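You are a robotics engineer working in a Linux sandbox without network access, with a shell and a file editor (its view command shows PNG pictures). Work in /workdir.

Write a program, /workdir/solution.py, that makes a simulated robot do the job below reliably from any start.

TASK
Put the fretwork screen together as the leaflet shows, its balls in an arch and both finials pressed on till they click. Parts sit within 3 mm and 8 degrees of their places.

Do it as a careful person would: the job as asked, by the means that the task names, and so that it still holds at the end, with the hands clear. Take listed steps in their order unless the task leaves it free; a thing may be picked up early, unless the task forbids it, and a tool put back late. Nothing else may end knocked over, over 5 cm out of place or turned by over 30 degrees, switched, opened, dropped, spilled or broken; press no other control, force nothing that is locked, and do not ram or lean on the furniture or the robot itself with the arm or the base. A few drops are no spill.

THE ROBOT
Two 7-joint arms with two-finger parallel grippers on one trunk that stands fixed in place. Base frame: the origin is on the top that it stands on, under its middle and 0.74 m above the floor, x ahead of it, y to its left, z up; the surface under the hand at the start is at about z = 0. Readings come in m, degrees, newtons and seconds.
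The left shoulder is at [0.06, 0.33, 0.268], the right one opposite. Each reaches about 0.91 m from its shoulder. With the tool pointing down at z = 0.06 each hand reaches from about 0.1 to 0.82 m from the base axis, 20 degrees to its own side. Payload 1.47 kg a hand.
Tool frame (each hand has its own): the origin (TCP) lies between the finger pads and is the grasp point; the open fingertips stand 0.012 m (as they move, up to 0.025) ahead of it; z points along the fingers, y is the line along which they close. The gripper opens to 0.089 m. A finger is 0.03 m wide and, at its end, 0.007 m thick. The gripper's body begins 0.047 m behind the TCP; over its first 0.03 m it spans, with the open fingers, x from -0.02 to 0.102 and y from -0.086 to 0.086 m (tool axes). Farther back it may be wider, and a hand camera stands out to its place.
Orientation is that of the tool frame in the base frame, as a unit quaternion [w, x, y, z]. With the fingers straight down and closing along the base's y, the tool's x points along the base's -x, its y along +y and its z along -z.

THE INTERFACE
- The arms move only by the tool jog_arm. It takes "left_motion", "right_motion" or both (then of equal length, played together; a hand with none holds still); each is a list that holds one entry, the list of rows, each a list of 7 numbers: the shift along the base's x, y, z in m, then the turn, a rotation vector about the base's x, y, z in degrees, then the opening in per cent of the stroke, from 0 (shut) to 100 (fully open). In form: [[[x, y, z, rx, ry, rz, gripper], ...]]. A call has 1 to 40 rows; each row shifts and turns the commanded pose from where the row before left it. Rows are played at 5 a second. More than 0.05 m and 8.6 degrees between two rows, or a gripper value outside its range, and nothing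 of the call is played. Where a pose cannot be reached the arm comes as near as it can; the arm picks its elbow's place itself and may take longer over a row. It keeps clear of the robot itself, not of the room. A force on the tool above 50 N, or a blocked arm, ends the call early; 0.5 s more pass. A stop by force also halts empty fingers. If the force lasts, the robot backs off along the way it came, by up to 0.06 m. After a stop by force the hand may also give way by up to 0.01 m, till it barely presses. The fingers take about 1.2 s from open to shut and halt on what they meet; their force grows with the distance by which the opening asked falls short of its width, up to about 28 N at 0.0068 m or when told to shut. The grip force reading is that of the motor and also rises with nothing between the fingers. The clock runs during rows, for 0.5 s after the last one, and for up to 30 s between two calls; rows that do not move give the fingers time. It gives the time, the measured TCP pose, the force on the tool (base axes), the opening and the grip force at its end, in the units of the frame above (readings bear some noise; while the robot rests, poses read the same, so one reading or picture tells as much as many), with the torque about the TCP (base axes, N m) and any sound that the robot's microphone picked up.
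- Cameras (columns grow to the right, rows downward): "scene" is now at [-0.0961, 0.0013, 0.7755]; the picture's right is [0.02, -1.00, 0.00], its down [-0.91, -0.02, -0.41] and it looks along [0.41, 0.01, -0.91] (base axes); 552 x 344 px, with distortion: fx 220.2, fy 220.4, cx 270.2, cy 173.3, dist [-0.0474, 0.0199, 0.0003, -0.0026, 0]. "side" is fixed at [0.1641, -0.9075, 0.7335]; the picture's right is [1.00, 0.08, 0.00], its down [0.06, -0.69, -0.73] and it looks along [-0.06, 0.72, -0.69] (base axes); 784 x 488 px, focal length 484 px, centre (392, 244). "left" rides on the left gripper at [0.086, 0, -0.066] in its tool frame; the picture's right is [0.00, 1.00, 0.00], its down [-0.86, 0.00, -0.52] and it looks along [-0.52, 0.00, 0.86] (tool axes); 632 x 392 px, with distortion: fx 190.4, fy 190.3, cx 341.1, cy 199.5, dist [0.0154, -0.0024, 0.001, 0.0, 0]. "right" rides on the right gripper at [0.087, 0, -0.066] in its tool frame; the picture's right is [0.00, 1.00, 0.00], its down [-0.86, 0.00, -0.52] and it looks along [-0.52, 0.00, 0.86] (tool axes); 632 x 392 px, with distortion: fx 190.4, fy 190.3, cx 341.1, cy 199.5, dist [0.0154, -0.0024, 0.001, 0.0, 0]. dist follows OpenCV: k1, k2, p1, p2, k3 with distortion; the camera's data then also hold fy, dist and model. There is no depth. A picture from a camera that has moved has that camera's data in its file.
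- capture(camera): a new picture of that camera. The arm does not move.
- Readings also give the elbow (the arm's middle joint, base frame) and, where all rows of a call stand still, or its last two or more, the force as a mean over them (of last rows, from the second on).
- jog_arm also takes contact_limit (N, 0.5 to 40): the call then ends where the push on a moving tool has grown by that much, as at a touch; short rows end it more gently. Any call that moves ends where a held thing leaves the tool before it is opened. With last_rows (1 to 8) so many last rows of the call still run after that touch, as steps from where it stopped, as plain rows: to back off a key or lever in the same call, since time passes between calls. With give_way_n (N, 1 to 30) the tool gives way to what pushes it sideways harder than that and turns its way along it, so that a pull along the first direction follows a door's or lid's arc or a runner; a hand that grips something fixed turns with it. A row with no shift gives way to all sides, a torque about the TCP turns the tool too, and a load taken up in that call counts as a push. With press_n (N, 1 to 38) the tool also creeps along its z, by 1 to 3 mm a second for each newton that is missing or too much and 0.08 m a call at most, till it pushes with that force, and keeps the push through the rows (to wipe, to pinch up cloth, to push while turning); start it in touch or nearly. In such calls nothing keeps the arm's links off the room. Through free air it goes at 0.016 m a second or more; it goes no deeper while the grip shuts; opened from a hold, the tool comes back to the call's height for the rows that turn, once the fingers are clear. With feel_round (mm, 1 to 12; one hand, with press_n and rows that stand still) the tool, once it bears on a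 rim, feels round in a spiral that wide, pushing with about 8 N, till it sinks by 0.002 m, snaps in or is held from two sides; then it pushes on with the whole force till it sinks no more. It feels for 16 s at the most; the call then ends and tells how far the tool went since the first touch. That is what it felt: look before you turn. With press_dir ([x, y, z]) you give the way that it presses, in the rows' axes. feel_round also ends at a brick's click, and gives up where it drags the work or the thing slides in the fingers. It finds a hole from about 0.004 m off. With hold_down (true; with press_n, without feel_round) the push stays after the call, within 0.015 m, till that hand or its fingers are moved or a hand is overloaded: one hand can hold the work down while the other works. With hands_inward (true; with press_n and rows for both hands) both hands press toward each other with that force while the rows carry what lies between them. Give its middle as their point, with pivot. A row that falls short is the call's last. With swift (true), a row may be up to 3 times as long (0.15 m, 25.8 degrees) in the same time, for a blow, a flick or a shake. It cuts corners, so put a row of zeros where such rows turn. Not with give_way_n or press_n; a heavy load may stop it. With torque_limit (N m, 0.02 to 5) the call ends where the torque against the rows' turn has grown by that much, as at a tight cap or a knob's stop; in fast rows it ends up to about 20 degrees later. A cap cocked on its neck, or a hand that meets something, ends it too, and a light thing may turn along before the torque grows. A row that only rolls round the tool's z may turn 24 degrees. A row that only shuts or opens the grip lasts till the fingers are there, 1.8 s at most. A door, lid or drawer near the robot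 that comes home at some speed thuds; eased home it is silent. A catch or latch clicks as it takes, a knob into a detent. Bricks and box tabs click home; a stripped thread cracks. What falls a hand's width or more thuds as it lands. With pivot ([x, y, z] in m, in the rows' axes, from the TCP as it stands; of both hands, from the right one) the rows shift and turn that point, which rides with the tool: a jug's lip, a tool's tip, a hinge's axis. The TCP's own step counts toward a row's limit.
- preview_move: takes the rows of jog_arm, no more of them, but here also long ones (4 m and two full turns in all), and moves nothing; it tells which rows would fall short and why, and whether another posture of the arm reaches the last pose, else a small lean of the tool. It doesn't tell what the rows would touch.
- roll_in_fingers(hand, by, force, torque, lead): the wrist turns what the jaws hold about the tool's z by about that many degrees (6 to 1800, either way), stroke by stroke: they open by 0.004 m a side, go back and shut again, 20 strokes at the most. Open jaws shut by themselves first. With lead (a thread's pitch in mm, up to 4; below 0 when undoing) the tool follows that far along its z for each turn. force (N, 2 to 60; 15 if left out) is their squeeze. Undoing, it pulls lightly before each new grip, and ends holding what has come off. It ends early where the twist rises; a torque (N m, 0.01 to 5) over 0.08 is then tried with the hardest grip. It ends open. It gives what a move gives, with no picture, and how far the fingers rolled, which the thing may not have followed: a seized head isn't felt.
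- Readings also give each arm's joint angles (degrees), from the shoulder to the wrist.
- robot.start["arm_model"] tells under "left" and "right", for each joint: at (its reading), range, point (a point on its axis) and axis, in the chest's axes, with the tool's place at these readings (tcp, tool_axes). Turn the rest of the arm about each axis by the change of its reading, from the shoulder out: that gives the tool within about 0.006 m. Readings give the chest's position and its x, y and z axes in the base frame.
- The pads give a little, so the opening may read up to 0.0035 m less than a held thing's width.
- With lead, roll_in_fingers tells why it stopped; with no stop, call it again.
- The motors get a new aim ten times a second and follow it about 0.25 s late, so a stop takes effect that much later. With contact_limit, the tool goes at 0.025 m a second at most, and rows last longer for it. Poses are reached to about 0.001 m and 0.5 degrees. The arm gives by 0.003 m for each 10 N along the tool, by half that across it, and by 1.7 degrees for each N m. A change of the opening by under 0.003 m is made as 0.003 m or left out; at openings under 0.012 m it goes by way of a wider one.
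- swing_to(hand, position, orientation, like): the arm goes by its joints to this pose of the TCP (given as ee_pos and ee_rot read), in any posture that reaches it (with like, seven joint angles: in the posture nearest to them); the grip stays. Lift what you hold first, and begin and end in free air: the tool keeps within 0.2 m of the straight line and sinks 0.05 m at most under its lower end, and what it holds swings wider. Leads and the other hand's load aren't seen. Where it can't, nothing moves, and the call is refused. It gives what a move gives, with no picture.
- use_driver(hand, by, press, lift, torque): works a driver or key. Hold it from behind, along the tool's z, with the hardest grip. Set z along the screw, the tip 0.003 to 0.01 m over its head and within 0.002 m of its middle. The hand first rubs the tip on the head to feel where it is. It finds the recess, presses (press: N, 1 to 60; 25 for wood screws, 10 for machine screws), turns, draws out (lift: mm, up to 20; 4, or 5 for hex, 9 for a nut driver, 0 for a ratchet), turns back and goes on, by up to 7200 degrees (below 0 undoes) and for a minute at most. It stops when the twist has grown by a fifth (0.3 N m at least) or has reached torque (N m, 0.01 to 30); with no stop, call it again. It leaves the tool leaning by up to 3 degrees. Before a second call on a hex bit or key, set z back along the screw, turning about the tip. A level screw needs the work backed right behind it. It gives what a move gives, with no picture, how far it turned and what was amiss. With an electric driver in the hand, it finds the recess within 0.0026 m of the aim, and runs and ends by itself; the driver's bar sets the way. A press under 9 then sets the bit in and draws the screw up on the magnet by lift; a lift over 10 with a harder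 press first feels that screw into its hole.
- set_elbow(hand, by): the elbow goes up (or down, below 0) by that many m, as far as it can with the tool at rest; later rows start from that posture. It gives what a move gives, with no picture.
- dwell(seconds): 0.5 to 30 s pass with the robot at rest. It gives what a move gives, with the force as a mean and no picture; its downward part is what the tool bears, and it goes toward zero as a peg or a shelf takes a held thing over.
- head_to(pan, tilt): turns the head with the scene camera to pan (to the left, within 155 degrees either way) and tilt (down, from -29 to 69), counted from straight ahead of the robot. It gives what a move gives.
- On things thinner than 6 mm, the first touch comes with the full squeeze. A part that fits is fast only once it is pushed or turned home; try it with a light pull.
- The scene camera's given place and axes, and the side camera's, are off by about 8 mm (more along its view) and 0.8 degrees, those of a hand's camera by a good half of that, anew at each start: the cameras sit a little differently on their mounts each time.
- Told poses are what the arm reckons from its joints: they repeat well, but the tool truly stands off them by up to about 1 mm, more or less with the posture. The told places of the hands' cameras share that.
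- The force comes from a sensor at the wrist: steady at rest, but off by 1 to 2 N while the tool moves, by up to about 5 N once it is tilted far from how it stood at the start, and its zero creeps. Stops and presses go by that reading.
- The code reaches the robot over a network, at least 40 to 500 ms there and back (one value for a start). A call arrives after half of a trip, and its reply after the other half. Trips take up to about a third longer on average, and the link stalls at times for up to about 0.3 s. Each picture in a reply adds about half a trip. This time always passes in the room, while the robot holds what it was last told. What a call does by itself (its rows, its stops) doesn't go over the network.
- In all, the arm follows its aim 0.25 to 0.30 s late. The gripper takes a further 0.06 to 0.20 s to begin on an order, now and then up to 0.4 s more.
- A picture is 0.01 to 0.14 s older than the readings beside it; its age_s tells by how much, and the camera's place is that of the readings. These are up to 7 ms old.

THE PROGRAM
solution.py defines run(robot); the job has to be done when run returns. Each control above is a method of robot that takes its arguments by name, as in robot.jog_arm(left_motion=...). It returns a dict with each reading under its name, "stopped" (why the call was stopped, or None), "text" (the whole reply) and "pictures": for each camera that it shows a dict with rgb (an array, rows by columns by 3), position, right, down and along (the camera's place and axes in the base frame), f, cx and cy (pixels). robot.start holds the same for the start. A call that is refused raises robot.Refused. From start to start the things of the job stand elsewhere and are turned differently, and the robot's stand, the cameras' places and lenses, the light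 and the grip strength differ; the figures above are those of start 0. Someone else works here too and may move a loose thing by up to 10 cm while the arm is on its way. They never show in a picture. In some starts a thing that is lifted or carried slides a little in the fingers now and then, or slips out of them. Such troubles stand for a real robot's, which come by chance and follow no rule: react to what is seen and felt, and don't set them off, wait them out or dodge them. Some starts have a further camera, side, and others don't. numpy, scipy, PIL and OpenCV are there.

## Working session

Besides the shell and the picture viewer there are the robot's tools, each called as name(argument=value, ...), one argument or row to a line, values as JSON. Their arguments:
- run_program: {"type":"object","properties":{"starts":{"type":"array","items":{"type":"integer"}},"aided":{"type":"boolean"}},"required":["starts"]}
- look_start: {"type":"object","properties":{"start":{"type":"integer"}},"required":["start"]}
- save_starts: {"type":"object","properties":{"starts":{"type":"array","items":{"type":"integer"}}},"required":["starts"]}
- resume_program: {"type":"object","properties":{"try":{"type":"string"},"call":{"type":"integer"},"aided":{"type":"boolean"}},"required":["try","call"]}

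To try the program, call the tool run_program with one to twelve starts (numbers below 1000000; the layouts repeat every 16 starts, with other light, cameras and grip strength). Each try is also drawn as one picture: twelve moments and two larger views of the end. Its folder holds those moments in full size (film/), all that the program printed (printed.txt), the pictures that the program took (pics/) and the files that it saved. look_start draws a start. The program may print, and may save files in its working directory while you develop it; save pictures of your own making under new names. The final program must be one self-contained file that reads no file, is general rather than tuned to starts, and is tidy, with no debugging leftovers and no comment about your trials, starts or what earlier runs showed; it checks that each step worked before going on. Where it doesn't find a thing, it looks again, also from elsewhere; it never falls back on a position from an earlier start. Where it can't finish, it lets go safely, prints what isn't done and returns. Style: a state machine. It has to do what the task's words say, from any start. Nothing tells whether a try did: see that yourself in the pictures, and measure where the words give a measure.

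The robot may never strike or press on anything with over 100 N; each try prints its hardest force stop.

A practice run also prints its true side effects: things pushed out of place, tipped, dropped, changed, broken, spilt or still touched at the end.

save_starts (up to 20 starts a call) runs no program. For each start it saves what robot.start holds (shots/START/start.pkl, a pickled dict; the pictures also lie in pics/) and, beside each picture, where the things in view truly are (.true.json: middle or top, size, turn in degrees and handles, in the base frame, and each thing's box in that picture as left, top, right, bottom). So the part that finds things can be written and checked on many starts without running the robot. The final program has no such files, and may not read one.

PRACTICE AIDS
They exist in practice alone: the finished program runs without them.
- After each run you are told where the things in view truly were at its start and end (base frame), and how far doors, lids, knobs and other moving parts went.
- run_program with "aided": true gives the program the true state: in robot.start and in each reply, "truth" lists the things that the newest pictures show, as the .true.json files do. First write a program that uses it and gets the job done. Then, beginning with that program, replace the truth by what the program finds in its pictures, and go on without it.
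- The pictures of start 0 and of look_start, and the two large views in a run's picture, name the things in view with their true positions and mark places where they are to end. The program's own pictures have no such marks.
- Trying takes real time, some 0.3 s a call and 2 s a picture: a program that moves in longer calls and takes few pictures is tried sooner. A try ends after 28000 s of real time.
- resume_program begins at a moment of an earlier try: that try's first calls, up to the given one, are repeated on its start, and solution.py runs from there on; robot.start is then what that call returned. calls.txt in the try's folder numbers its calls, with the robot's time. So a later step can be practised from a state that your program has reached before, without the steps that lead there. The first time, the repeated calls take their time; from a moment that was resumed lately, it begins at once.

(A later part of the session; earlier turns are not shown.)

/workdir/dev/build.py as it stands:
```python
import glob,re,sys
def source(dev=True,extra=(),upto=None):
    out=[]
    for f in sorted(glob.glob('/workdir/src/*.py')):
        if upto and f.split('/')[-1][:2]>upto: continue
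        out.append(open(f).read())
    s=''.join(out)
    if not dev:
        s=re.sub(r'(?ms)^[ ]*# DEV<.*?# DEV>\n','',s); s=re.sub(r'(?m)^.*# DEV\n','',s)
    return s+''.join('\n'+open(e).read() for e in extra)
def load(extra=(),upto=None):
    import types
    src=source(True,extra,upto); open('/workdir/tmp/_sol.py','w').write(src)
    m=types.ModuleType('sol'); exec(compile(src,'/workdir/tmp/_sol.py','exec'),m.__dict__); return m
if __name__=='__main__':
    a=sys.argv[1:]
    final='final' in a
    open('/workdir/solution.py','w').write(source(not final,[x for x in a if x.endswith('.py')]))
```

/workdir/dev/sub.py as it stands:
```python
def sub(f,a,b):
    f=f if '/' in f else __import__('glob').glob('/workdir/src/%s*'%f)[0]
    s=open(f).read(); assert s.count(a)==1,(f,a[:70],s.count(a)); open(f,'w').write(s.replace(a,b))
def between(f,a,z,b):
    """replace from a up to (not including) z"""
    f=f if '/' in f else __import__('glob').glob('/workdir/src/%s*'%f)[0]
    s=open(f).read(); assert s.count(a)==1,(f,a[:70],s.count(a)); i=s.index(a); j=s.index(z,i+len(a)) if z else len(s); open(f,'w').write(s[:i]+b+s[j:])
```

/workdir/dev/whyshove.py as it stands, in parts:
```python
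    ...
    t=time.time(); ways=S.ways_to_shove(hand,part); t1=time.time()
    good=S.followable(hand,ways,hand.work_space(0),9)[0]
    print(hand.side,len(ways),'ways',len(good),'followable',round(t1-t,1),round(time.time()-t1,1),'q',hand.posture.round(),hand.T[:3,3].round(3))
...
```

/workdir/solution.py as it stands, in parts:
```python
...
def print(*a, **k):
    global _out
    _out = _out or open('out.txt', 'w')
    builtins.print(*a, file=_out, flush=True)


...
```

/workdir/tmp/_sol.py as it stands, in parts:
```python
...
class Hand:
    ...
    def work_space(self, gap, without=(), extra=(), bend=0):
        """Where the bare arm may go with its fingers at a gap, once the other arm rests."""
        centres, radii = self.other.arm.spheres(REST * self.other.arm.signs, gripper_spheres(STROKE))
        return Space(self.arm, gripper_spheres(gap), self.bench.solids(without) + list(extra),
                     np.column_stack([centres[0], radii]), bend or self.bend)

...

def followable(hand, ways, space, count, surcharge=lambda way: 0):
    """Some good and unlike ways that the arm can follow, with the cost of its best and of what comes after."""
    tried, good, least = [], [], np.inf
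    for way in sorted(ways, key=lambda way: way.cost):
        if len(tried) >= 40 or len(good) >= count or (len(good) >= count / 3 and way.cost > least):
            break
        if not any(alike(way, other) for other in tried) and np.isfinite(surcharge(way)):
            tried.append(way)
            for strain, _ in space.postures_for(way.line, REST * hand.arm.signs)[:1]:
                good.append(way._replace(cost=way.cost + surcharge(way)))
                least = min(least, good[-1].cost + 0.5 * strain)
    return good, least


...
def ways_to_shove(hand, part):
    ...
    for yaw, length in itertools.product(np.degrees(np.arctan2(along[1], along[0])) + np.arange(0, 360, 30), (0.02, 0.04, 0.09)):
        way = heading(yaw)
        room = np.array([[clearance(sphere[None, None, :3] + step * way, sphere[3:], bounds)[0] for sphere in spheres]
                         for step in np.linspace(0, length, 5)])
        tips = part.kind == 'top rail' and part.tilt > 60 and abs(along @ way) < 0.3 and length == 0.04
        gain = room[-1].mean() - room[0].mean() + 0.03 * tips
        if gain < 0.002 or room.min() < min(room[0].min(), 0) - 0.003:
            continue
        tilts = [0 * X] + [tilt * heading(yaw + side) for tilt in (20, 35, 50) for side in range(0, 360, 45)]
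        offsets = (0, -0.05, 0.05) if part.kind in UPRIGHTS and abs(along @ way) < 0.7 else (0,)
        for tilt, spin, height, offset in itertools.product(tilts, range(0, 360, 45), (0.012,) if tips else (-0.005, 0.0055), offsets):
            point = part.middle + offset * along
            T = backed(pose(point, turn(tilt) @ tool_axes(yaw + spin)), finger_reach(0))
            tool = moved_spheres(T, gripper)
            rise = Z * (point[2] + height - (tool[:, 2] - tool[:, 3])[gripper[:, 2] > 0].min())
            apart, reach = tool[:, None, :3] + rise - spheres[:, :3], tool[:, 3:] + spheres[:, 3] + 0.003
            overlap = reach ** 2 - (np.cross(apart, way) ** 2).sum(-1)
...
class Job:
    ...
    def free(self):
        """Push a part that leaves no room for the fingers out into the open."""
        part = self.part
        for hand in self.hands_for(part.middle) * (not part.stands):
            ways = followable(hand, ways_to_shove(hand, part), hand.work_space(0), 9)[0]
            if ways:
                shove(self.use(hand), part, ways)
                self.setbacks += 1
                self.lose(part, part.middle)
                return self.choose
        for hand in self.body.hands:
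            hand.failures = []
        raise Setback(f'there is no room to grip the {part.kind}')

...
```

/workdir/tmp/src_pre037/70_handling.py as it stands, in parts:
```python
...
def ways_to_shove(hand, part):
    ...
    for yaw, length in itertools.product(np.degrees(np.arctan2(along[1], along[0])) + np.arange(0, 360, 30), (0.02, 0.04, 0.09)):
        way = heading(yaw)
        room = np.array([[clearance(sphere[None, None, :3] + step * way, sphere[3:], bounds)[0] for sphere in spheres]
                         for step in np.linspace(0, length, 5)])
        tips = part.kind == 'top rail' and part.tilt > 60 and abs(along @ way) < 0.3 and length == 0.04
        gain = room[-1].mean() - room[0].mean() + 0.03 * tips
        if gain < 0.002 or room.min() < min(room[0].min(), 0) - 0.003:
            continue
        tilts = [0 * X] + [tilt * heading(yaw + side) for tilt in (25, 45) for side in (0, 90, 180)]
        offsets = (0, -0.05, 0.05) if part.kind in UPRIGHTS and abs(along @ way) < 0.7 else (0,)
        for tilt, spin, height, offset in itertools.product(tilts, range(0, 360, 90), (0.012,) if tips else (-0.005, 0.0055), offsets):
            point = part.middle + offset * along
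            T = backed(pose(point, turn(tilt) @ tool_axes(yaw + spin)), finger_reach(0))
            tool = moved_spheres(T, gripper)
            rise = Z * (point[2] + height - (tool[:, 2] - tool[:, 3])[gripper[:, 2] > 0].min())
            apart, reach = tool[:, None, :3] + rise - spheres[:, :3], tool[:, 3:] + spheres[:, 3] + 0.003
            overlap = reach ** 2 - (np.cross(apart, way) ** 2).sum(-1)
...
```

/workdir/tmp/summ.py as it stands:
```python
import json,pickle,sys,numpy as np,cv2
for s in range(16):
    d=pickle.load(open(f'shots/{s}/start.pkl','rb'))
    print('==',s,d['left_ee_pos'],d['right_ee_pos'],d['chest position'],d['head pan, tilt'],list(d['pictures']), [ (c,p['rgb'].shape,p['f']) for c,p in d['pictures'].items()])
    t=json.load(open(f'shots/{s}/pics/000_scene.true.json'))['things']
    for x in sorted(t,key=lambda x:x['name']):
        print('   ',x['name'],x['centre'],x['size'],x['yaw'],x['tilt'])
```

```bash
cd /workdir/dev; python3 - <<'E'
from sub import *
sub('70',"def followable(hand, ways, space, count, surcharge=lambda way: 0):","def followable(hand, ways, space, count, surcharge=lambda way: 0, tries=40):")
sub('70',"if len(tried) >= 40 or","if len(tried) >= tries or")
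sub('80',"hand.work_space(0), 9)[0]","hand.work_space(0), 9, tries=150)[0]")
E
sed -i 's/hand.work_space(0),9)/hand.work_space(0),9,tries=150)/' whyshove.py; python3 whyshove.py 031_start59 320 "low spindle" | cut -c1-150; python3 whyshove.py 036_start89 576 | cut -c1-150; sed -n '/call 320/,/call 400/p' ../runs/031_start59/out.txt | cut -c1-160 | head -50
```

```text
low spindle [ 0.1   -0.252  0.018]
right 151 ways 0 followable 31.1 0.6 q [-12. -47.   0.  55.  -0.  50.   0.] [ 0.024 -0.322  1.052]
left 151 ways 0 followable 31.7 0.9 q [ 12. -47.   0.  55.   0.  50.   0.] [ 0.19  -0.099  0.202]
finial [ 0.012 -0.397  0.02 ]
right 455 ways 3 followable 7.7 1.4 q [-126.  -59.  -23.  160.   -6.   98.   36.] [-0.035 -0.404  0.211]
   115 [ 0.054 -0.072] [ 0.61  0.46 -0.64] -143 jog 153 [(187, [-152, -2, 9, 151, 1, 81, 0], 0.04, True)]
   120 [ 0.054 -0.072] [ 0.61  0.46 -0.64] -86 jog None [(223, [-114, 0, -29, 152, -1, 78, -46], 0.04, True)]
   375 [-0.018  0.008] [ 0.3   0.71 -0.64] -113 jog 147 [(199, [-60, -3, -53, 151, -1, 81, 2], 0.04, True)]
left 455 ways 0 followable 8.2 0.4 q [ 12. -47.   0.  55.   0.  50.   0.] [0.024 0.338 1.052]
== choose ('middle spindle', 0.05) clock 483.9 cpu 96 call 320
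== free ('middle spindle', 0.05) clock 483.9 cpu 98 call 320
   shove low spindle right cost 257 from [ 0.1   -0.252  0.018] by [0.022 0.034 0.   ] z [ 0.59 -0.38 -0.71]
== choose ('middle spindle', 0.05) clock 517.4 cpu 107 call 330
== search ('middle spindle', 0.05) clock 517.4 cpu 107 call 330
   fallen low spindle [ 0.1015 -0.2524  0.0173] 98.9 0.55
   fallen low spindle [ 0.1327 -0.281  -0.0154] 34.2 0.39
== choose ('middle spindle', 0.05) clock 532.3 cpu 109 call 343
== free ('middle spindle', 0.05) clock 532.3 cpu 111 call 343
   shove low spindle right cost 268 from [ 0.102 -0.252  0.017] by [0.022 0.033 0.   ] z [ 0.59 -0.4  -0.71]
== choose ('middle spindle', 0.05) clock 558.0 cpu 119 call 350
== search ('middle spindle', 0.05) clock 558.0 cpu 119 call 350
   fallen low spindle [ 0.101  -0.2527  0.0168] 99.0 0.58
   fallen low spindle [ 0.1091 -0.2658  0.002 ] 127.5 0.35
== choose ('middle spindle', 0.05) clock 572.9 cpu 123 call 363
== free ('middle spindle', 0.05) clock 572.9 cpu 125 call 363
   shove low spindle right cost 265 from [ 0.101 -0.253  0.017] by [0.022 0.033 0.   ] z [ 0.59 -0.4  -0.71]
== choose ('middle spindle', 0.05) clock 599.5 cpu 133 call 370
== search ('middle spindle', 0.05) clock 599.5 cpu 133 call 370
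   review finial [ 0.109 -0.461  0.012] q0.85
   upright low spindle [ 0.2277 -0.18  ] [np.float64(0.06), np.float64(0.06), np.float64(0.06), np.float64(0.13)] 0
   fallen low spindle [ 0.1008 -0.2526  0.0166] 99.2 0.6
   fallen low spindle [ 0.2214 -0.19    0.0509] 19.0 0.17
== choose ('middle spindle', 0.05) clock 614.4 cpu 136 call 383
== free ('middle spindle', 0.05) clock 614.4 cpu 137 call 383
   shove low spindle right cost 264 from [ 0.101 -0.253  0.017] by [0.022 0.033 0.   ] z [ 0.59 -0.39 -0.71]
== choose ('middle spindle', 0.05) clock 638.6 cpu 145 call 390
== search ('middle spindle', 0.05) clock 638.6 cpu 145 call 390
   fallen low spindle [ 0.1011 -0.2527  0.0166] 99.0 0.57
   fallen low spindle [ 0.1385 -0.2793 -0.0127] 33.4 0.39
== choose ('middle spindle', 0.05) clock 653.3 cpu 147 call 403
== free ('middle spindle', 0.05) clock 653.3 cpu 149 call 403
   shove low spindle right cost 265 from [ 0.101 -0.253  0.017] by [0.022 0.033 0.   ] z [ 0.59 -0.39 -0.71]
== choose ('middle spindle', 0.05) clock 677.9 cpu 156 call 410
== search ('middle spindle', 0.05) clock 677.9 cpu 156 call 410
   fallen low spindle [ 0.1012 -0.2526  0.0169] 99.1 0.58
   fallen low spindle [ 0.1323 -0.2815 -0.0154] 36.0 0.41
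== choose ('middle spindle', 0.05) clock 692.8 cpu 159 call 423
== free ('middle spindle', 0.05) clock 692.8 cpu 161 call 423
   shove low spindle right cost 265 from [ 0.101 -0.253  0.017] by [0.022 0.033 0.   ] z [ 0.59 -0.39 -0.71]
== choose ('middle spindle', 0.05) clock 717.7 cpu 168 call 430
== search ('middle spindle', 0.05) clock 717.7 cpu 168 call 430
   fallen low spindle [ 0.1011 -0.2529  0.0164] 99.0 0.57
   fallen low spindle [ 0.1351 -0.276  -0.0073] 145.5 0.41
== choose ('middle spindle', 0.05) clock 732.6 cpu 171 call 443
== free ('middle spindle', 0.05) clock 732.6 cpu 173 call 443
   shove low spindle right cost 265 from [ 0.101 -0.253  0.016] by [0.022 0.033 0.   ] z [ 0.59 -0.4  -0.71]
== choose ('middle spindle', 0.05) clock 757.5 cpu 180 call 450
== search ('middle spindle', 0.05) clock 757.5 cpu 180 call 450
   fallen low spindle [ 0.1013 -0.2524  0.017 ] 99.0 0.55
```

```bash
cd /workdir/dev; python3 - <<'E'
from sub import *
sub('70',"for tilt in (20, 35, 50) for side","for tilt in (25, 45) for side")
E
python3 whyshove.py 036_start90 705| cut -c1-150; python3 whyshove.py 036_start89 576 | cut -c1-150;  python3 whyshove.py 036_start78 640 | cut -c1-150
```

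```text
finial [ 0.184 -0.262  0.013]
right 4 ways 3 followable 1.6 0.1 q [ 17. -43.  26. 152.   3.  88. -37.] [ 0.21  -0.221  0.212]
   423 [ 0.04  -0.003] [-0.46  0.53 -0.71] 6 jog 74 [(85, [-30, -16, 8, 164, 21, 75, -32], 0.0391, True)]
   423 [ 0.04  -0.003] [-0.46  0.53 -0.71] -104 jog 87 [(101, [2, -16, -25, 163, 15, 72, 65], 0.0391, True)]
   458 [-0.075  0.05 ] [-0.59  0.4  -0.71] 56 jog 78 [(90, [-9, -1, -3, 150, 16, 75, -78], 0.04, True)]
left 4 ways 0 followable 1.6 0.0 q [ 12. -47.   0.  55.   0.  50.   0.] [0.024 0.338 1.052]
finial [ 0.012 -0.397  0.02 ]
right 356 ways 0 followable 5.2 1.1 q [-126.  -59.  -23.  160.   -6.   98.   36.] [-0.035 -0.404  0.211]
left 356 ways 0 followable 5.0 0.3 q [ 12. -47.   0.  55.   0.  50.   0.] [0.024 0.338 1.052]
finial [ 0.143 -0.339  0.012]
right 5 ways 3 followable 11.4 0.1 q [ 27. -58. -19. 160. -12. 100.  11.] [ 0.172 -0.334  0.203]
   423 [0.003 0.02 ] [-0.7   0.09 -0.71] -97 jog 173 [(199, [12, -6, -26, 155, -7, 76, 88], 0.0376, True)]
   423 [0.003 0.02 ] [-0.7   0.09 -0.71] 83 jog 185 [(207, [12, -6, -26, 155, -7, 76, -92], 0.0376, True)]
   426 [0.003 0.02 ] [-0.7   0.09 -0.71] -133 jog 194 [(225, [23, -5, -38, 155, -8, 75, 134], 0.0268, True)]
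left 5 ways 0 followable 11.5 0.0 q [ 12. -47.   0.  55.   0.  50.   0.] [0.022 0.338 1.052]
```

```bash
cd /workdir/dev; python3 - <<'E'
from sub import *
sub('70',"for tilt in (25, 45) for side","for tilt in (25, 45, 55) for side")
E
python3 whyshove.py 036_start89 576 | cut -c1-150;  python3 whyshove.py 036_start78 600 | cut -c1-150; cd ..; python3 dev/build.py dev/letgo.py dev/rec.py dev/main.py; cat dev/main.py dev/rec.py
```

```text
finial [ 0.012 -0.397  0.02 ]
right 592 ways 0 followable 8.2 1.4 q [-126.  -59.  -23.  160.   -6.   98.   36.] [-0.035 -0.404  0.211]
left 592 ways 0 followable 8.0 0.5 q [ 12. -47.   0.  55.   0.  50.   0.] [0.024 0.338 1.052]
finial [ 0.145 -0.339  0.012]
right 0 ways 0 followable 16.1 0.0 q [ -2. -49.  -2. 159. -14.  90. -31.] [ 0.205 -0.398  0.203]
left 0 ways 0 followable 15.9 0.0 q [ 12. -47.   0.  55.   0.  50.   0.] [0.022 0.338 1.052]


def run(robot):
    robot = Recorder(robot)
    job = Job(robot)
    try:
        job.run()
    except Exception:
        builtins.print("CRASH", traceback.format_exc()[-80:])
        print(traceback.format_exc())
    print('end', job.body.readings['clock'])
    robot.save()


# DEV<
import pickle, time, traceback, builtins
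_out = None


def print(*a, **k):
    global _out
    _out = _out or open('out.txt', 'w')
    builtins.print(*a, file=_out, flush=True)


class Recorder:
    def __init__(self, robot):
        self.robot, self.start, self.Refused, self.log = robot, robot.start, robot.Refused, []
        self.log.append(('start', {}, self.pack(robot.start)))

    def pack(self, reply):
        reply = dict(reply)
        if reply.get('pictures'):
            reply['pictures'] = {c: {**p, 'rgb': cv2.imencode('.png', np.asarray(p['rgb']))[1]} for c, p in reply['pictures'].items()}
        return reply

    def __getattr__(self, name):
        def call(**kw):
            try:
                reply = getattr(self.robot, name)(**kw)
            except self.Refused as e:
                self.log.append((name, kw, str(e)))
                raise
            self.log.append((name, kw, self.pack(reply)))
            return reply
        return call

    def note(self, *a):
        self.log.append(('note', a, None))

    def save(self):
        pickle.dump(self.log, open('log.pkl', 'wb'))
# DEV>
```

```bash
cd /workdir/dev; python3 - <<'E'
from sub import *
sub('70',"for tilt in (25, 45, 55) for side","for tilt in (25, 45) for side")
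E
cd ..; python3 dev/build.py dev/rec.py dev/main.py; grep -c LETGO solution.py; rm -rf tmp/src_037; cp -r src tmp/src_037; df -h /workdir | tail -1
```

```text
0
/dev/vda        252G   13G   69G  16% /
```

run_program(
  starts=[92,93,94,95,96,97,98,99,100,101],
  aided=true,
)

```text
start 92: the program ran to its end; ended at 848 s after 508 calls; force stops 0; side effects: none; picture: runs/037_start92/film.png
truly, at the start (base frame, m): low spindle middle [0.292, 0.168, 0.086], turned -62.0 degrees; maple ball middle [0.34, -0.54, 0.016], turned -125.0 degrees; middle spindle middle [0.236, 0.274, 0.086], turned -62.0 degrees; maple ball middle [0.334, -0.463, 0.016], turned 45.0 degrees; high spindle middle [0.321, 0.115, 0.086], turned -62.0 degrees; maple ball middle [0.347, -0.655, 0.016], turned 180.0 degrees; middle spindle middle [0.264, 0.221, 0.086], turned -62.0 degrees; maple ball middle [0.135, -0.688, 0.016], turned 139.0 degrees; low spindle middle [0.345, 0.229, 0.086], turned -62.0 degrees; maple ball middle [0.108, -0.606, 0.016], turned 105.0 degrees; end post middle [0.31, 0.296, 0.095], turned -62.0 degrees; end post middle [0.38, 0.163, 0.095], turned -62.0 degrees; top rail middle [0.312, -0.146, 0.009], turned -91.0 degrees; acorn finial middle [0.229, -0.661, 0.012], turned 37.0 degrees; acorn finial middle [0.09, -0.456, 0.012], turned 69.0 degrees; bottom rail middle [0.19, -0.15, 0.013], turned -90.0 degrees
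truly, at the end (base frame, m): low spindle middle [0.191, -0.251, 0.086], turned -15.0 degrees; maple ball middle [0.19, -0.1, 0.094], turned -168.0 degrees; middle spindle middle [0.19, -0.1, 0.086], turned -79.0 degrees; maple ball middle [0.19, -0.15, 0.12], turned 73.0 degrees; high spindle middle [0.191, -0.151, 0.086], turned -47.0 degrees; maple ball middle [0.191, -0.051, 0.068], turned -68.0 degrees; middle spindle middle [0.191, -0.201, 0.086], turned -91.0 degrees; maple ball middle [0.191, -0.25, 0.068], turned 177.0 degrees; low spindle middle [0.19, -0.05, 0.086], turned -77.0 degrees; maple ball middle [0.191, -0.2, 0.094], turned 176.0 degrees; end post middle [0.191, 0.005, 0.095], turned -90.0 degrees; end post middle [0.191, -0.306, 0.095], turned -90.0 degrees; top rail middle [0.191, -0.15, 0.16], turned -90.0 degrees; acorn finial middle [0.191, 0.005, 0.189], turned 22.0 degrees; acorn finial middle [0.191, -0.306, 0.189], turned -66.0 degrees

start 93: the program ran to its end; ended at 1161 s after 670 calls; force stops 0; side effects: none; picture: runs/037_start93/film.png
truly, at the start (base frame, m): low spindle middle [0.276, 0.154, 0.086], turned -80.0 degrees; maple ball middle [0.126, -0.192, 0.016], turned 133.0 degrees; middle spindle middle [0.255, 0.272, 0.086], turned -80.0 degrees; maple ball middle [0.111, -0.619, 0.016], turned 24.0 degrees; high spindle middle [0.287, 0.095, 0.086], turned -80.0 degrees; maple ball middle [0.343, -0.555, 0.016], turned 158.0 degrees; middle spindle middle [0.266, 0.213, 0.086], turned -80.0 degrees; maple ball middle [0.188, -0.583, 0.028], turned 0.0 degrees; low spindle middle [0.345, 0.197, 0.086], turned -80.0 degrees; maple ball middle [0.246, -0.415, 0.028], turned 55.0 degrees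; end post middle [0.331, 0.271, 0.095], turned -80.0 degrees; end post middle [0.358, 0.123, 0.095], turned -80.0 degrees; top rail middle [0.257, -0.159, 0.009], turned -90.0 degrees; acorn finial middle [0.349, -0.323, 0.012], turned -82.0 degrees; acorn finial middle [0.106, -0.474, 0.012], turned -144.0 degrees; drying block middle [0.308, 0.19, 0.013], turned -80.0 degrees
truly, at the end (base frame, m): low spindle middle [0.191, -0.251, 0.086], turned -20.0 degrees; maple ball middle [0.19, -0.151, 0.12], turned -139.0 degrees; middle spindle middle [0.191, -0.2, 0.086], turned -99.0 degrees; maple ball middle [0.191, -0.25, 0.068], turned 80.0 degrees; high spindle middle [0.191, -0.151, 0.086], turned -168.0 degrees; maple ball middle [0.191, -0.201, 0.094], turned -132.0 degrees; middle spindle middle [0.19, -0.1, 0.086], turned 79.0 degrees; maple ball middle [0.191, -0.051, 0.068], turned 27.0 degrees; low spindle middle [0.191, -0.051, 0.086], turned -40.0 degrees; maple ball middle [0.191, -0.1, 0.094], turned 64.0 degrees; end post middle [0.191, 0.004, 0.095], turned 1.0 degrees; end post middle [0.191, -0.306, 0.095], turned 0.0 degrees; top rail middle [0.19, -0.151, 0.16], turned -90.0 degrees; acorn finial middle [0.191, 0.004, 0.189], turned 10.0 degrees; acorn finial middle [0.191, -0.306, 0.189], turned -64.0 degrees

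start 94: the program ran to its end; ended at 830 s after 491 calls; force stops 0; side effects: none; picture: runs/037_start94/film.png
truly, at the start (base frame, m): low spindle middle [0.268, 0.306, 0.086], turned -58.0 degrees; maple ball middle [0.246, -0.263, 0.016], turned -23.0 degrees; middle spindle middle [0.205, 0.408, 0.086], turned -58.0 degrees; maple ball middle [0.24, -0.584, 0.016], turned 72.0 degrees; high spindle middle [0.299, 0.255, 0.086], turned -58.0 degrees; maple ball middle [0.331, -0.451, 0.016], turned 135.0 degrees; middle spindle middle [0.236, 0.357, 0.086], turned -58.0 degrees; maple ball middle [0.318, -0.354, 0.016], turned -136.0 degrees; low spindle middle [0.316, 0.371, 0.086], turned -58.0 degrees; maple ball middle [0.34, -0.546, 0.016], turned 25.0 degrees; end post middle [0.276, 0.434, 0.095], turned -58.0 degrees; end post middle [0.355, 0.307, 0.095], turned -58.0 degrees; top rail middle [0.305, 0.003, 0.009], turned -92.0 degrees; acorn finial middle [0.243, -0.528, 0.024], turned -54.0 degrees; acorn finial middle [0.173, -0.582, 0.012], turned -170.0 degrees; bottom rail middle [0.19, -0.05, 0.013], turned -90.0 degrees
truly, at the end (base frame, m): low spindle middle [0.191, -0.151, 0.086], turned -56.0 degrees; maple ball middle [0.191, -0.051, 0.12], turned -9.0 degrees; middle spindle middle [0.191, 0.0, 0.086], turned -163.0 degrees; maple ball middle [0.191, -0.151, 0.068], turned 108.0 degrees; high spindle middle [0.191, -0.05, 0.086], turned -72.0 degrees; maple ball middle [0.191, -0.1, 0.094], turned 89.0 degrees; middle spindle middle [0.191, -0.101, 0.086], turned -146.0 degrees; maple ball middle [0.19, 0.0, 0.094], turned 146.0 degrees; low spindle middle [0.191, 0.05, 0.086], turned -63.0 degrees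; maple ball middle [0.19, 0.05, 0.068], turned 46.0 degrees; end post middle [0.191, 0.105, 0.095], turned -180.0 degrees; end post middle [0.191, -0.205, 0.095], turned 0.0 degrees; top rail middle [0.19, -0.05, 0.16], turned -90.0 degrees; acorn finial middle [0.191, 0.104, 0.189], turned -37.0 degrees; acorn finial middle [0.191, -0.205, 0.189], turned -49.0 degrees

start 95: the program ran to its end; ended at 851 s after 532 calls; force stops 0; side effects: none; picture: runs/037_start95/film.png
truly, at the start (base frame, m): low spindle middle [0.315, 0.474, 0.086], turned -83.0 degrees; maple ball middle [0.351, 0.158, 0.016], turned 178.0 degrees; middle spindle middle [0.3, 0.593, 0.086], turned -83.0 degrees; maple ball middle [0.341, -0.211, 0.016], turned 100.0 degrees; high spindle middle [0.323, 0.415, 0.086], turned -83.0 degrees; maple ball middle [0.091, -0.061, 0.016], turned -180.0 degrees; middle spindle middle [0.307, 0.534, 0.086], turned -83.0 degrees; maple ball middle [0.096, -0.232, 0.016], turned 86.0 degrees; low spindle middle [0.386, 0.514, 0.086], turned -83.0 degrees; maple ball middle [0.263, -0.354, 0.016], turned 165.0 degrees; end post middle [0.376, 0.588, 0.095], turned -83.0 degrees; end post middle [0.395, 0.439, 0.095], turned -83.0 degrees; top rail middle [0.279, 0.143, 0.009], turned -85.0 degrees; acorn finial middle [0.22, -0.281, 0.024], turned 76.0 degrees; acorn finial middle [0.093, -0.168, 0.012], turned 82.0 degrees; leaflet middle [0.506, -0.177, 0.133], turned -90.0 degrees
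truly, at the end (base frame, m): low spindle middle [0.19, 0.249, 0.086], turned -108.0 degrees; maple ball middle [0.19, 0.149, 0.12], turned 58.0 degrees; middle spindle middle [0.19, 0.199, 0.086], turned 146.0 degrees; maple ball middle [0.19, 0.099, 0.094], turned 55.0 degrees; high spindle middle [0.19, 0.149, 0.086], turned -97.0 degrees; maple ball middle [0.19, 0.199, 0.094], turned 120.0 degrees; middle spindle middle [0.19, 0.099, 0.086], turned 89.0 degrees; maple ball middle [0.191, 0.05, 0.068], turned 76.0 degrees; low spindle middle [0.19, 0.05, 0.086], turned 40.0 degrees; maple ball middle [0.191, 0.249, 0.068], turned 141.0 degrees; end post middle [0.19, 0.304, 0.095], turned 180.0 degrees; end post middle [0.191, -0.005, 0.095], turned -90.0 degrees; top rail middle [0.19, 0.15, 0.16], turned -90.0 degrees; acorn finial middle [0.19, 0.304, 0.189], turned -55.0 degrees; acorn finial middle [0.191, -0.005, 0.189], turned -47.0 degrees

start 96: the program ran to its end; ended at 955 s after 510 calls; force stops 0; side effects: none; picture: runs/037_start96/film.png
truly, at the start (base frame, m): low spindle middle [0.205, 0.377, 0.086], turned -82.0 degrees; maple ball middle [0.11, -0.024, 0.016], turned -161.0 degrees; middle spindle middle [0.189, 0.496, 0.086], turned -82.0 degrees; maple ball middle [0.128, -0.219, 0.016], turned -135.0 degrees; high spindle middle [0.213, 0.317, 0.086], turned -82.0 degrees; maple ball middle [0.219, -0.42, 0.028], turned -123.0 degrees; middle spindle middle [0.197, 0.436, 0.086], turned -82.0 degrees; maple ball middle [0.36, -0.559, 0.017], turned -100.0 degrees; low spindle middle [0.276, 0.416, 0.086], turned -82.0 degrees; maple ball middle [0.132, -0.528, 0.016], turned 92.0 degrees; end post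 middle [0.266, 0.491, 0.095], turned -82.0 degrees; end post middle [0.285, 0.342, 0.095], turned -82.0 degrees; top rail middle [0.327, -0.015, 0.009], turned 85.0 degrees; acorn finial middle [0.242, -0.533, 0.012], turned 28.0 degrees; acorn finial middle [0.323, -0.312, 0.012], turned 139.0 degrees; leaflet middle [0.484, -0.329, 0.133], turned -89.0 degrees
truly, at the end (base frame, m): low spindle middle [0.19, -0.101, 0.086], turned 153.0 degrees; maple ball middle [0.191, 0.05, 0.094], turned 48.0 degrees; middle spindle middle [0.19, 0.049, 0.086], turned 129.0 degrees; maple ball middle [0.191, -0.051, 0.094], turned -180.0 degrees; high spindle middle [0.19, -0.001, 0.086], turned 38.0 degrees; maple ball middle [0.191, 0.099, 0.068], turned -35.0 degrees; middle spindle middle [0.19, -0.051, 0.086], turned -143.0 degrees; maple ball middle [0.19, -0.001, 0.12], turned -78.0 degrees; low spindle middle [0.19, 0.099, 0.086], turned -69.0 degrees; maple ball middle [0.191, -0.101, 0.068], turned -121.0 degrees; end post middle [0.19, 0.154, 0.095], turned -180.0 degrees; end post middle [0.19, -0.155, 0.095], turned 180.0 degrees; top rail middle [0.191, 0.0, 0.16], turned 90.0 degrees; acorn finial middle [0.19, -0.155, 0.189], turned -46.0 degrees; acorn finial middle [0.19, 0.154, 0.189], turned -17.0 degrees

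start 97: the program ran to its end; ended at 1038 s after 624 calls; force stops 0; side effects: none; picture: runs/037_start97/film.png
truly, at the start (base frame, m): low spindle middle [0.284, 0.264, 0.086], turned -98.0 degrees; maple ball middle [0.123, -0.451, 0.016], turned -41.0 degrees; middle spindle middle [0.301, 0.383, 0.086], turned -98.0 degrees; maple ball middle [0.33, -0.292, 0.016], turned -33.0 degrees; high spindle middle [0.275, 0.204, 0.086], turned -98.0 degrees; maple ball middle [0.119, -0.554, 0.016], turned -144.0 degrees; middle spindle middle [0.292, 0.323, 0.086], turned -98.0 degrees; maple ball middle [0.192, -0.578, 0.016], turned 120.0 degrees; low spindle middle [0.362, 0.283, 0.086], turned -98.0 degrees; maple ball middle [0.208, -0.454, 0.028], turned -155.0 degrees; end post middle [0.373, 0.357, 0.095], turned -98.0 degrees; end post middle [0.352, 0.209, 0.095], turned -98.0 degrees; top rail middle [0.275, -0.041, 0.009], turned -94.0 degrees; acorn finial middle [0.145, -0.237, 0.012], turned -88.0 degrees; acorn finial middle [0.347, -0.486, 0.012], turned 169.0 degrees; leaflet middle [0.48, -0.408, 0.133], turned -89.0 degrees
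truly, at the end (base frame, m): low spindle middle [0.191, -0.151, 0.086], turned -128.0 degrees; maple ball middle [0.191, -0.101, 0.094], turned 97.0 degrees; middle spindle middle [0.191, -0.001, 0.086], turned 109.0 degrees; maple ball middle [0.19, -0.05, 0.12], turned 89.0 degrees; high spindle middle [0.191, -0.051, 0.086], turned -83.0 degrees; maple ball middle [0.191, 0.049, 0.068], turned -25.0 degrees; middle spindle middle [0.191, -0.1, 0.086], turned -86.0 degrees; maple ball middle [0.19, -0.151, 0.068], turned -143.0 degrees; low spindle middle [0.191, 0.049, 0.086], turned -125.0 degrees; maple ball middle [0.19, 0.0, 0.094], turned -22.0 degrees; end post middle [0.191, 0.104, 0.095], turned 180.0 degrees; end post middle [0.191, -0.205, 0.095], turned 180.0 degrees; top rail middle [0.191, -0.05, 0.16], turned -90.0 degrees; acorn finial middle [0.191, -0.205, 0.189], turned -115.0 degrees; acorn finial middle [0.191, 0.104, 0.189], turned 147.0 degrees

start 98: the program ran to its end; ended at 841 s after 537 calls; force stops 0; side effects: none; picture: runs/037_start98/film.png
truly, at the start (base frame, m): low spindle middle [0.176, 0.177, 0.086], turned -89.0 degrees; maple ball middle [0.163, -0.69, 0.016], turned -172.0 degrees; middle spindle middle [0.174, 0.297, 0.086], turned -89.0 degrees; maple ball middle [0.278, -0.544, 0.028], turned -159.0 degrees; high spindle middle [0.176, 0.117, 0.086], turned -89.0 degrees; maple ball middle [0.324, -0.636, 0.016], turned -2.0 degrees; middle spindle middle [0.175, 0.237, 0.086], turned -89.0 degrees; maple ball middle [0.329, -0.431, 0.016], turned -46.0 degrees; low spindle middle [0.25, 0.208, 0.086], turned -89.0 degrees; maple ball middle [0.119, -0.481, 0.016], turned -176.0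 degrees; end post middle [0.25, 0.283, 0.095], turned -89.0 degrees; end post middle [0.251, 0.133, 0.095], turned -89.0 degrees; top rail middle [0.296, -0.132, 0.009], turned -89.0 degrees; acorn finial middle [0.232, -0.415, 0.024], turned 37.0 degrees; acorn finial middle [0.116, -0.574, 0.012], turned 104.0 degrees; bottom rail middle [0.19, -0.15, 0.013], turned -90.0 degrees
truly, at the end (base frame, m): low spindle middle [0.191, -0.25, 0.086], turned -3.0 degrees; maple ball middle [0.191, -0.251, 0.068], turned -80.0 degrees; middle spindle middle [0.191, -0.1, 0.086], turned -89.0 degrees; maple ball middle [0.19, -0.2, 0.094], turned -3.0 degrees; high spindle middle [0.19, -0.15, 0.086], turned 134.0 degrees; maple ball middle [0.191, -0.051, 0.068], turned 72.0 degrees; middle spindle middle [0.191, -0.2, 0.086], turned -13.0 degrees; maple ball middle [0.19, -0.15, 0.12], turned -32.0 degrees; low spindle middle [0.19, -0.05, 0.086], turned -122.0 degrees; maple ball middle [0.191, -0.1, 0.094], turned -77.0 degrees; end post middle [0.191, 0.005, 0.095], turned -90.0 degrees; end post middle [0.191, -0.305, 0.095], turned -90.0 degrees; top rail middle [0.191, -0.15, 0.16], turned -90.0 degrees; acorn finial middle [0.191, 0.005, 0.189], turned -11.0 degrees; acorn finial middle [0.191, -0.305, 0.189], turned -65.0 degrees

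start 99: the program ran to its end; ended at 1200 s after 673 calls; force stops 0; side effects: none; picture: runs/037_start99/film.png
truly, at the start (base frame, m): low spindle middle [0.185, 0.254, 0.086], turned -83.0 degrees; maple ball middle [0.122, -0.249, 0.016], turned -165.0 degrees; middle spindle middle [0.171, 0.374, 0.086], turned -83.0 degrees; maple ball middle [0.246, -0.493, 0.028], turned 59.0 degrees; high spindle middle [0.192, 0.195, 0.086], turned -83.0 degrees; maple ball middle [0.256, -0.324, 0.028], turned -31.0 degrees; middle spindle middle [0.178, 0.314, 0.086], turned -83.0 degrees; maple ball middle [0.328, -0.436, 0.016], turned 79.0 degrees; low spindle middle [0.256, 0.293, 0.086], turned -83.0 degrees; maple ball middle [0.242, -0.577, 0.016], turned -156.0 degrees; end post middle [0.247, 0.367, 0.095], turned -83.0 degrees; end post middle [0.264, 0.219, 0.095], turned -83.0 degrees; top rail middle [0.26, -0.038, 0.009], turned -95.0 degrees; acorn finial middle [0.114, -0.416, 0.012], turned 86.0 degrees; acorn finial middle [0.13, -0.522, 0.012], turned 110.0 degrees; bottom rail middle [0.19, -0.05, 0.013], turned -90.0 degrees
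truly, at the end (base frame, m): low spindle middle [0.191, -0.15, 0.086], turned -23.0 degrees; maple ball middle [0.191, -0.05, 0.12], turned 119.0 degrees; middle spindle middle [0.191, 0.0, 0.086], turned -79.0 degrees; maple ball middle [0.19, 0.049, 0.068], turned 150.0 degrees; high spindle middle [0.191, -0.05, 0.086], turned -54.0 degrees; maple ball middle [0.19, 0.0, 0.094], turned 55.0 degrees; middle spindle middle [0.191, -0.1, 0.086], turned -21.0 degrees; maple ball middle [0.19, -0.101, 0.094], turned 152.0 degrees; low spindle middle [0.19, 0.049, 0.086], turned -126.0 degrees; maple ball middle [0.19, -0.15, 0.068], turned -111.0 degrees; end post middle [0.191, 0.105, 0.095], turned -90.0 degrees; end post middle [0.191, -0.205, 0.095], turned 0.0 degrees; top rail middle [0.19, -0.05, 0.16], turned -90.0 degrees; acorn finial middle [0.191, -0.205, 0.189], turned -116.0 degrees; acorn finial middle [0.191, 0.104, 0.189], turned 9.0 degrees

start 100: the program ran to its end; ended at 849 s after 512 calls; force stops 0; side effects: none; picture: runs/037_start100/film.png
truly, at the start (base frame, m): low spindle middle [0.225, 0.213, 0.086], turned -80.0 degrees; maple ball middle [0.265, -0.266, 0.017], turned -39.0 degrees; middle spindle middle [0.204, 0.331, 0.086], turned -80.0 degrees; maple ball middle [0.114, -0.495, 0.016], turned -162.0 degrees; high spindle middle [0.235, 0.154, 0.086], turned -80.0 degrees; maple ball middle [0.139, -0.591, 0.016], turned 80.0 degrees; middle spindle middle [0.214, 0.272, 0.086], turned -80.0 degrees; maple ball middle [0.205, -0.676, 0.016], turned -5.0 degrees; low spindle middle [0.293, 0.255, 0.086], turned -80.0 degrees; maple ball middle [0.219, -0.438, 0.028], turned -153.0 degrees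; end post middle [0.28, 0.329, 0.095], turned -80.0 degrees; end post middle [0.306, 0.181, 0.095], turned -80.0 degrees; top rail middle [0.356, -0.122, 0.009], turned 90.0 degrees; acorn finial middle [0.279, -0.146, 0.012], turned -177.0 degrees; acorn finial middle [0.343, -0.416, 0.012], turned -144.0 degrees; leaflet middle [0.505, -0.366, 0.133], turned -90.0 degrees
truly, at the end (base frame, m): low spindle middle [0.191, -0.25, 0.086], turned -65.0 degrees; maple ball middle [0.19, -0.151, 0.12], turned -62.0 degrees; middle spindle middle [0.19, -0.1, 0.086], turned -146.0 degrees; maple ball middle [0.19, -0.201, 0.094], turned -70.0 degrees; high spindle middle [0.19, -0.151, 0.086], turned -121.0 degrees; maple ball middle [0.191, -0.051, 0.068], turned 156.0 degrees; middle spindle middle [0.191, -0.201, 0.086], turned -94.0 degrees; maple ball middle [0.191, -0.25, 0.068], turned 58.0 degrees; low spindle middle [0.19, -0.051, 0.086], turned -142.0 degrees; maple ball middle [0.19, -0.101, 0.094], turned -62.0 degrees; end post middle [0.19, 0.004, 0.095], turned -180.0 degrees; end post middle [0.191, -0.305, 0.095], turned 0.0 degrees; top rail middle [0.191, -0.15, 0.16], turned 90.0 degrees; acorn finial middle [0.191, -0.305, 0.189], turned 101.0 degrees; acorn finial middle [0.19, 0.004, 0.189], turned 23.0 degrees

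start 101: the program ran to its end; ended at 908 s after 572 calls; force stops 0; side effects: none; picture: runs/037_start101/film.png
truly, at the start (base frame, m): low spindle middle [0.249, 0.218, 0.086], turned -101.0 degrees; maple ball middle [0.201, -0.366, 0.02], turned 179.0 degrees; middle spindle middle [0.272, 0.336, 0.086], turned -101.0 degrees; maple ball middle [0.339, -0.418, 0.016], turned 123.0 degrees; high spindle middle [0.238, 0.159, 0.086], turned -101.0 degrees; maple ball middle [0.185, -0.658, 0.016], turned 168.0 degrees; middle spindle middle [0.26, 0.277, 0.086], turned -101.0 degrees; maple ball middle [0.342, -0.482, 0.016], turned 55.0 degrees; low spindle middle [0.328, 0.233, 0.086], turned -101.0 degrees; maple ball middle [0.105, -0.635, 0.016], turned -60.0 degrees; end post middle [0.342, 0.307, 0.095], turned -101.0 degrees; end post middle [0.314, 0.16, 0.095], turned -101.0 degrees; top rail middle [0.297, -0.111, 0.009], turned -91.0 degrees; acorn finial middle [0.271, -0.671, 0.012], turned -121.0 degrees; acorn finial middle [0.137, -0.551, 0.012], turned 11.0 degrees; bottom rail middle [0.19, -0.15, 0.013], turned -90.0 degrees
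truly, at the end (base frame, m): low spindle middle [0.191, -0.25, 0.086], turned -8.0 degrees; maple ball middle [0.19, -0.15, 0.12], turned -108.0 degrees; middle spindle middle [0.19, -0.101, 0.086], turned -148.0 degrees; maple ball middle [0.19, -0.1, 0.094], turned 108.0 degrees; high spindle middle [0.191, -0.151, 0.086], turned -133.0 degrees; maple ball middle [0.191, -0.051, 0.068], turned -161.0 degrees; middle spindle middle [0.19, -0.201, 0.086], turned -164.0 degrees; maple ball middle [0.191, -0.201, 0.094], turned 129.0 degrees; low spindle middle [0.191, -0.051, 0.086], turned -130.0 degrees; maple ball middle [0.191, -0.251, 0.068], turned 6.0 degrees; end post middle [0.191, 0.004, 0.095], turned -90.0 degrees; end post middle [0.191, -0.306, 0.095], turned -90.0 degrees; top rail middle [0.191, -0.15, 0.16], turned -90.0 degrees; acorn finial middle [0.191, 0.004, 0.189], turned -19.0 degrees; acorn finial middle [0.191, -0.305, 0.189], turned 39.0 degrees
```

```bash
cd /workdir/dev; python3 summ.py '037_*' 30 | cut -c1-520; cd ..; python3 dev/build.py final; wc solution.py; grep -nE 'DEV|time\b|\.note\(|\.log\b|pickle|open\(|truth|print\(' solution.py | cut -c1-170
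```

```text
037_start96 ['The screen is together.'] end 954.5 | put91 sea103 
037_start97 ['The screen is together.'] end 1038.2 | put91 sea102 put129 sea140 thud483 [483 right hand did not get through: stopped in row ] sea487 put559 sea570 
037_start98 ['The screen is together.'] end 841.0 | sea78 sea90 RIM142x2 RIM211x2 
037_start99 ['The screen is together.'] end 1200.2 | put91 sea102 put131 sea142 ref446 slid458 [510 right hand cannot get there] sea511 [524 right hand cannot get there] sea530 [543 right hand cannot get there] sea545 sea565 sea585 put608 sea619 
037_start100 ['The screen is together.'] end 849.0 | ref9 sea81 [335 fingers closed to 0.0000 m on ball] sea347 
037_start101 ['The screen is together.'] end 908.4 | put91 sea102 [365 right hand did not get through: stopped in row ] sea369 put414 sea425 ref472 
037_start92 ['The screen is together.'] end 848.2 | RIM112 put441 sea452 
037_start93 ['The screen is together.'] end 1161.2 | put91 thud91 [91 right hand did not get through: stopped in row ] sea95 put119 ref119 sea132 put156 sea167 [239 left hand did not get through: stopped in row 1] sea243 [295 left hand did not get through: stopped in row 7] sea299 [500 ball did not come up] sea514 ref630x2 [630 right hand cannot get there] ref634x2 [634 right hand cannot get there] ref638x2 [638 right hand cannot get there] 
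037_start94 ['The screen is together.'] end 829.8 | RIM112 ref256 
037_start95 ['The screen is together.'] end 851.3 | put89 sea101 ref149x8 [149 left hand cannot get there] ref184x3 
  2444  15864 128449 solution.py
643:    return -np.diff(np.log(cv2.GaussianBlur(rgb.astype(np.float32), (0, 0), 0.8) + 6), axis=-1)
717:        ratios = -np.diff(np.log(rgb[rgb.mean(1) > 0.6 * np.percentile(rgb.mean(1), 80)] + 6))
1001:        contrast = np.tanh(np.log(light / dark) / 0.3)
2109:                print(f'Setback: {setback}')
2132:                print(f'A view is left out: {setback}')
2438:                print(f'Setback: {setback}')
2440:        print(f'Not done: {", ".join(undone)}.' if undone else 'The screen is together.')
```

```bash
cd /workdir; sed -n 1,330p solution.py | awk '/the arms$/{exit} {print}'; python3 - <<'E'
import re
s=open('/workdir/solution.py').read()
a=s.index('- the shapes') if '- the shapes' in s else None
print([m.group(0) for m in re.finditer(r'# -{20,}.*',s)])
E
```

```text
"""Assemble the fretwork screen: spindles, posts, balls, top rail, finials.

Everything is found in pictures by fitting the parts' known shapes.  Moves are planned against a
model of the arms and of what has been seen.  The job is a state machine (class Job): each part is
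found, taken, measured in the fingers, set in under force control and checked by eye.
Units are metres, degrees and newtons; poses are 4 x 4 matrices in the base frame.
"""
import collections
import copy
import functools
import itertools

import cv2
import numpy as np
from scipy.optimize import linear_sum_assignment
from scipy.sparse.csgraph import dijkstra
from scipy.spatial import KDTree
from scipy.spatial.transform import Rotation

X, Y, Z = np.eye(3)


class Setback(Exception):
    """A step did not work; the state machine decides what to do next."""


# ----------------------------------------------------------------------------- geometry

def unit(v):
    v = np.asarray(v, float)
    return v / np.maximum(np.linalg.norm(v, axis=-1, keepdims=True), 1e-12)


def turn(vector):
    """Rotation matrix of a rotation vector in degrees."""
    return Rotation.from_rotvec(np.radians(vector)).as_matrix()


def turn_between(a, b):
    """Rotation vector in degrees that takes the axes of pose a to those of pose b."""
    return np.degrees(Rotation.from_matrix(b[..., :3, :3] @ np.swapaxes(a[..., :3, :3], -1, -2)).as_rotvec())


def pose(position=(0, 0, 0), rotation=np.eye(3)):
    T = np.eye(4)
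    T[:3, :3], T[:3, 3] = rotation, position
    return T


def flat_pose(x, y, z, yaw):
    return pose((x, y, z), turn(Z * yaw))


def axis_pose(position, axis, across=X):
    """A pose whose z is axis and whose x is as near to across as can be."""
    z = unit(axis)
    y = np.cross(z, across)
    y = unit(y if np.linalg.norm(y) > 1e-3 else np.cross(z, Y))
    return pose(position, np.column_stack([np.cross(y, z), y, z]))


def inverse(T):
    return pose(-T[:3, :3].T @ T[:3, 3], T[:3, :3].T)


def apply(T, points):
    return np.asarray(points, float) @ T[:3, :3].T + T[:3, 3]


def shifted(T, shift):
    return pose(T[:3, 3] + shift, T[:3, :3])


def between(a, b, share):
    return pose(a[:3, 3] + share * (b[:3, 3] - a[:3, 3]), turn(share * turn_between(a, b)) @ a[:3, :3])


def distance(a, b):
    return float(np.linalg.norm(a[:3, 3] - b[:3, 3]))


def angle(a, b):
    return float(np.degrees(np.arccos(np.clip(unit(a) @ unit(b), -1, 1))))


def yaw_of(T):
    return float(np.degrees(np.arctan2(T[1, 0], T[0, 0])))


def heading(yaw):
    yaw = np.radians(yaw)
    return np.stack([np.cos(yaw), np.sin(yaw), 0 * yaw], -1)


def tool_axes(yaw, lean=0.0):
    """Fingers down, the camera behind them as seen along yaw; lean tips them away from the camera."""
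    return turn(Z * yaw) @ turn(-Y * lean) @ np.diag([-1.0, 1.0, -1.0])


def steps_between(a, b, shift, twist):
    return max(1, int(np.ceil(max(distance(a, b) / shift, np.linalg.norm(turn_between(a, b)) / twist) - 1e-6)))


def line_through(poses, shift=0.015, twist=6.0):
    """Closely spaced poses along the straight lines through the given ones."""
    line = [poses[0]]
    for a, b in zip(poses, poses[1:]):
        n = steps_between(a, b, shift, twist)
        line += [between(a, b, (i + 1) / n) for i in range(n)]
    return np.array(line)


def beads(points, radius, spacing=None):
    """Spheres (x, y, z, r) strung along a line through the points."""
    points = np.array(points, float)
    centres = [points[0]]
        n = int(np.ceil(np.linalg.norm(b - a) / (spacing or 0.9 * radius)))
        centres += [a + (b - a) * (i + 1) / n for i in range(n)]
    return np.column_stack([centres, np.full(len(centres), radius)])


def moved_spheres(T, spheres):
    return np.column_stack([apply(T, spheres[:, :3]), spheres[:, 3]])


class Solid:
    """An obstacle: a box of the given size about a pose, grown by a radius."""

    def __init__(self, T, size=(0, 0, 0), radius=0.0):
        self.T, self.half, self.radius = T, np.asarray(size, float) / 2, radius
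        span = np.abs(T[:3, :3]) @ self.half + radius
        self.low, self.high = T[:3, 3] - span, T[:3, 3] + span

    def distances(self, points):
        d = np.abs((points - self.T[:3, 3]) @ self.T[:3, :3]) - self.half
        return np.linalg.norm(np.maximum(d, 0), axis=-1) + np.minimum(d.max(-1), 0) - self.radius


def slab(low, high):
    low, high = np.array(low, float), np.array(high, float)
    return Solid(pose((low + high) / 2), high - low)


def rod(a, b, radius):
    a, b = np.array(a, float), np.array(b, float)
    return Solid(axis_pose((a + b) / 2, b - a), (0, 0, np.linalg.norm(b - a)), radius)


FAR = 0.04      # clearances beyond this are all the same


def clearance(centres, radii, solids):
    """Least gap between each set of spheres (sets, spheres, 3) and the solids."""
    gaps = np.full(centres.shape[:2], FAR)
    low, high = centres.min(0) - radii[:, None] - FAR, centres.max(0) + radii[:, None] + FAR
    for solid in solids:
        near = np.flatnonzero(np.all((low < solid.high) & (high > solid.low), 1))
        if len(near):
            gaps[:, near] = np.minimum(gaps[:, near], solid.distances(centres[:, near]) - radii[near])
    return gaps.min(1)


def sphere_gap(a, radii_a, b, radii_b):
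    """Least gap between sets of spheres a and b, set by set."""
    squares = (a * a).sum(-1)[..., :, None] + (b * b).sum(-1)[..., None, :] - 2 * a @ np.swapaxes(b, -1, -2)
    return (np.sqrt(np.maximum(squares, 0)) - radii_a[:, None] - radii_b).min((-1, -2))


['# ----------------------------------------------------------------------------- geometry', '# ----------------------------------------------------------------------------- the arms', '# ----------------------------------------------------------------------------- what things look like', '# ----------------------------------------------------------------------------- pictures', '# ----------------------------------------------------------------------------- finding things', '# ----------------------------------------------------------------------------- the robot', '# ----------------------------------------------------------------------------- what is on the table', '# ----------------------------------------------------------------------------- taking and setting down', '# ----------------------------------------------------------------------------- the job']
```

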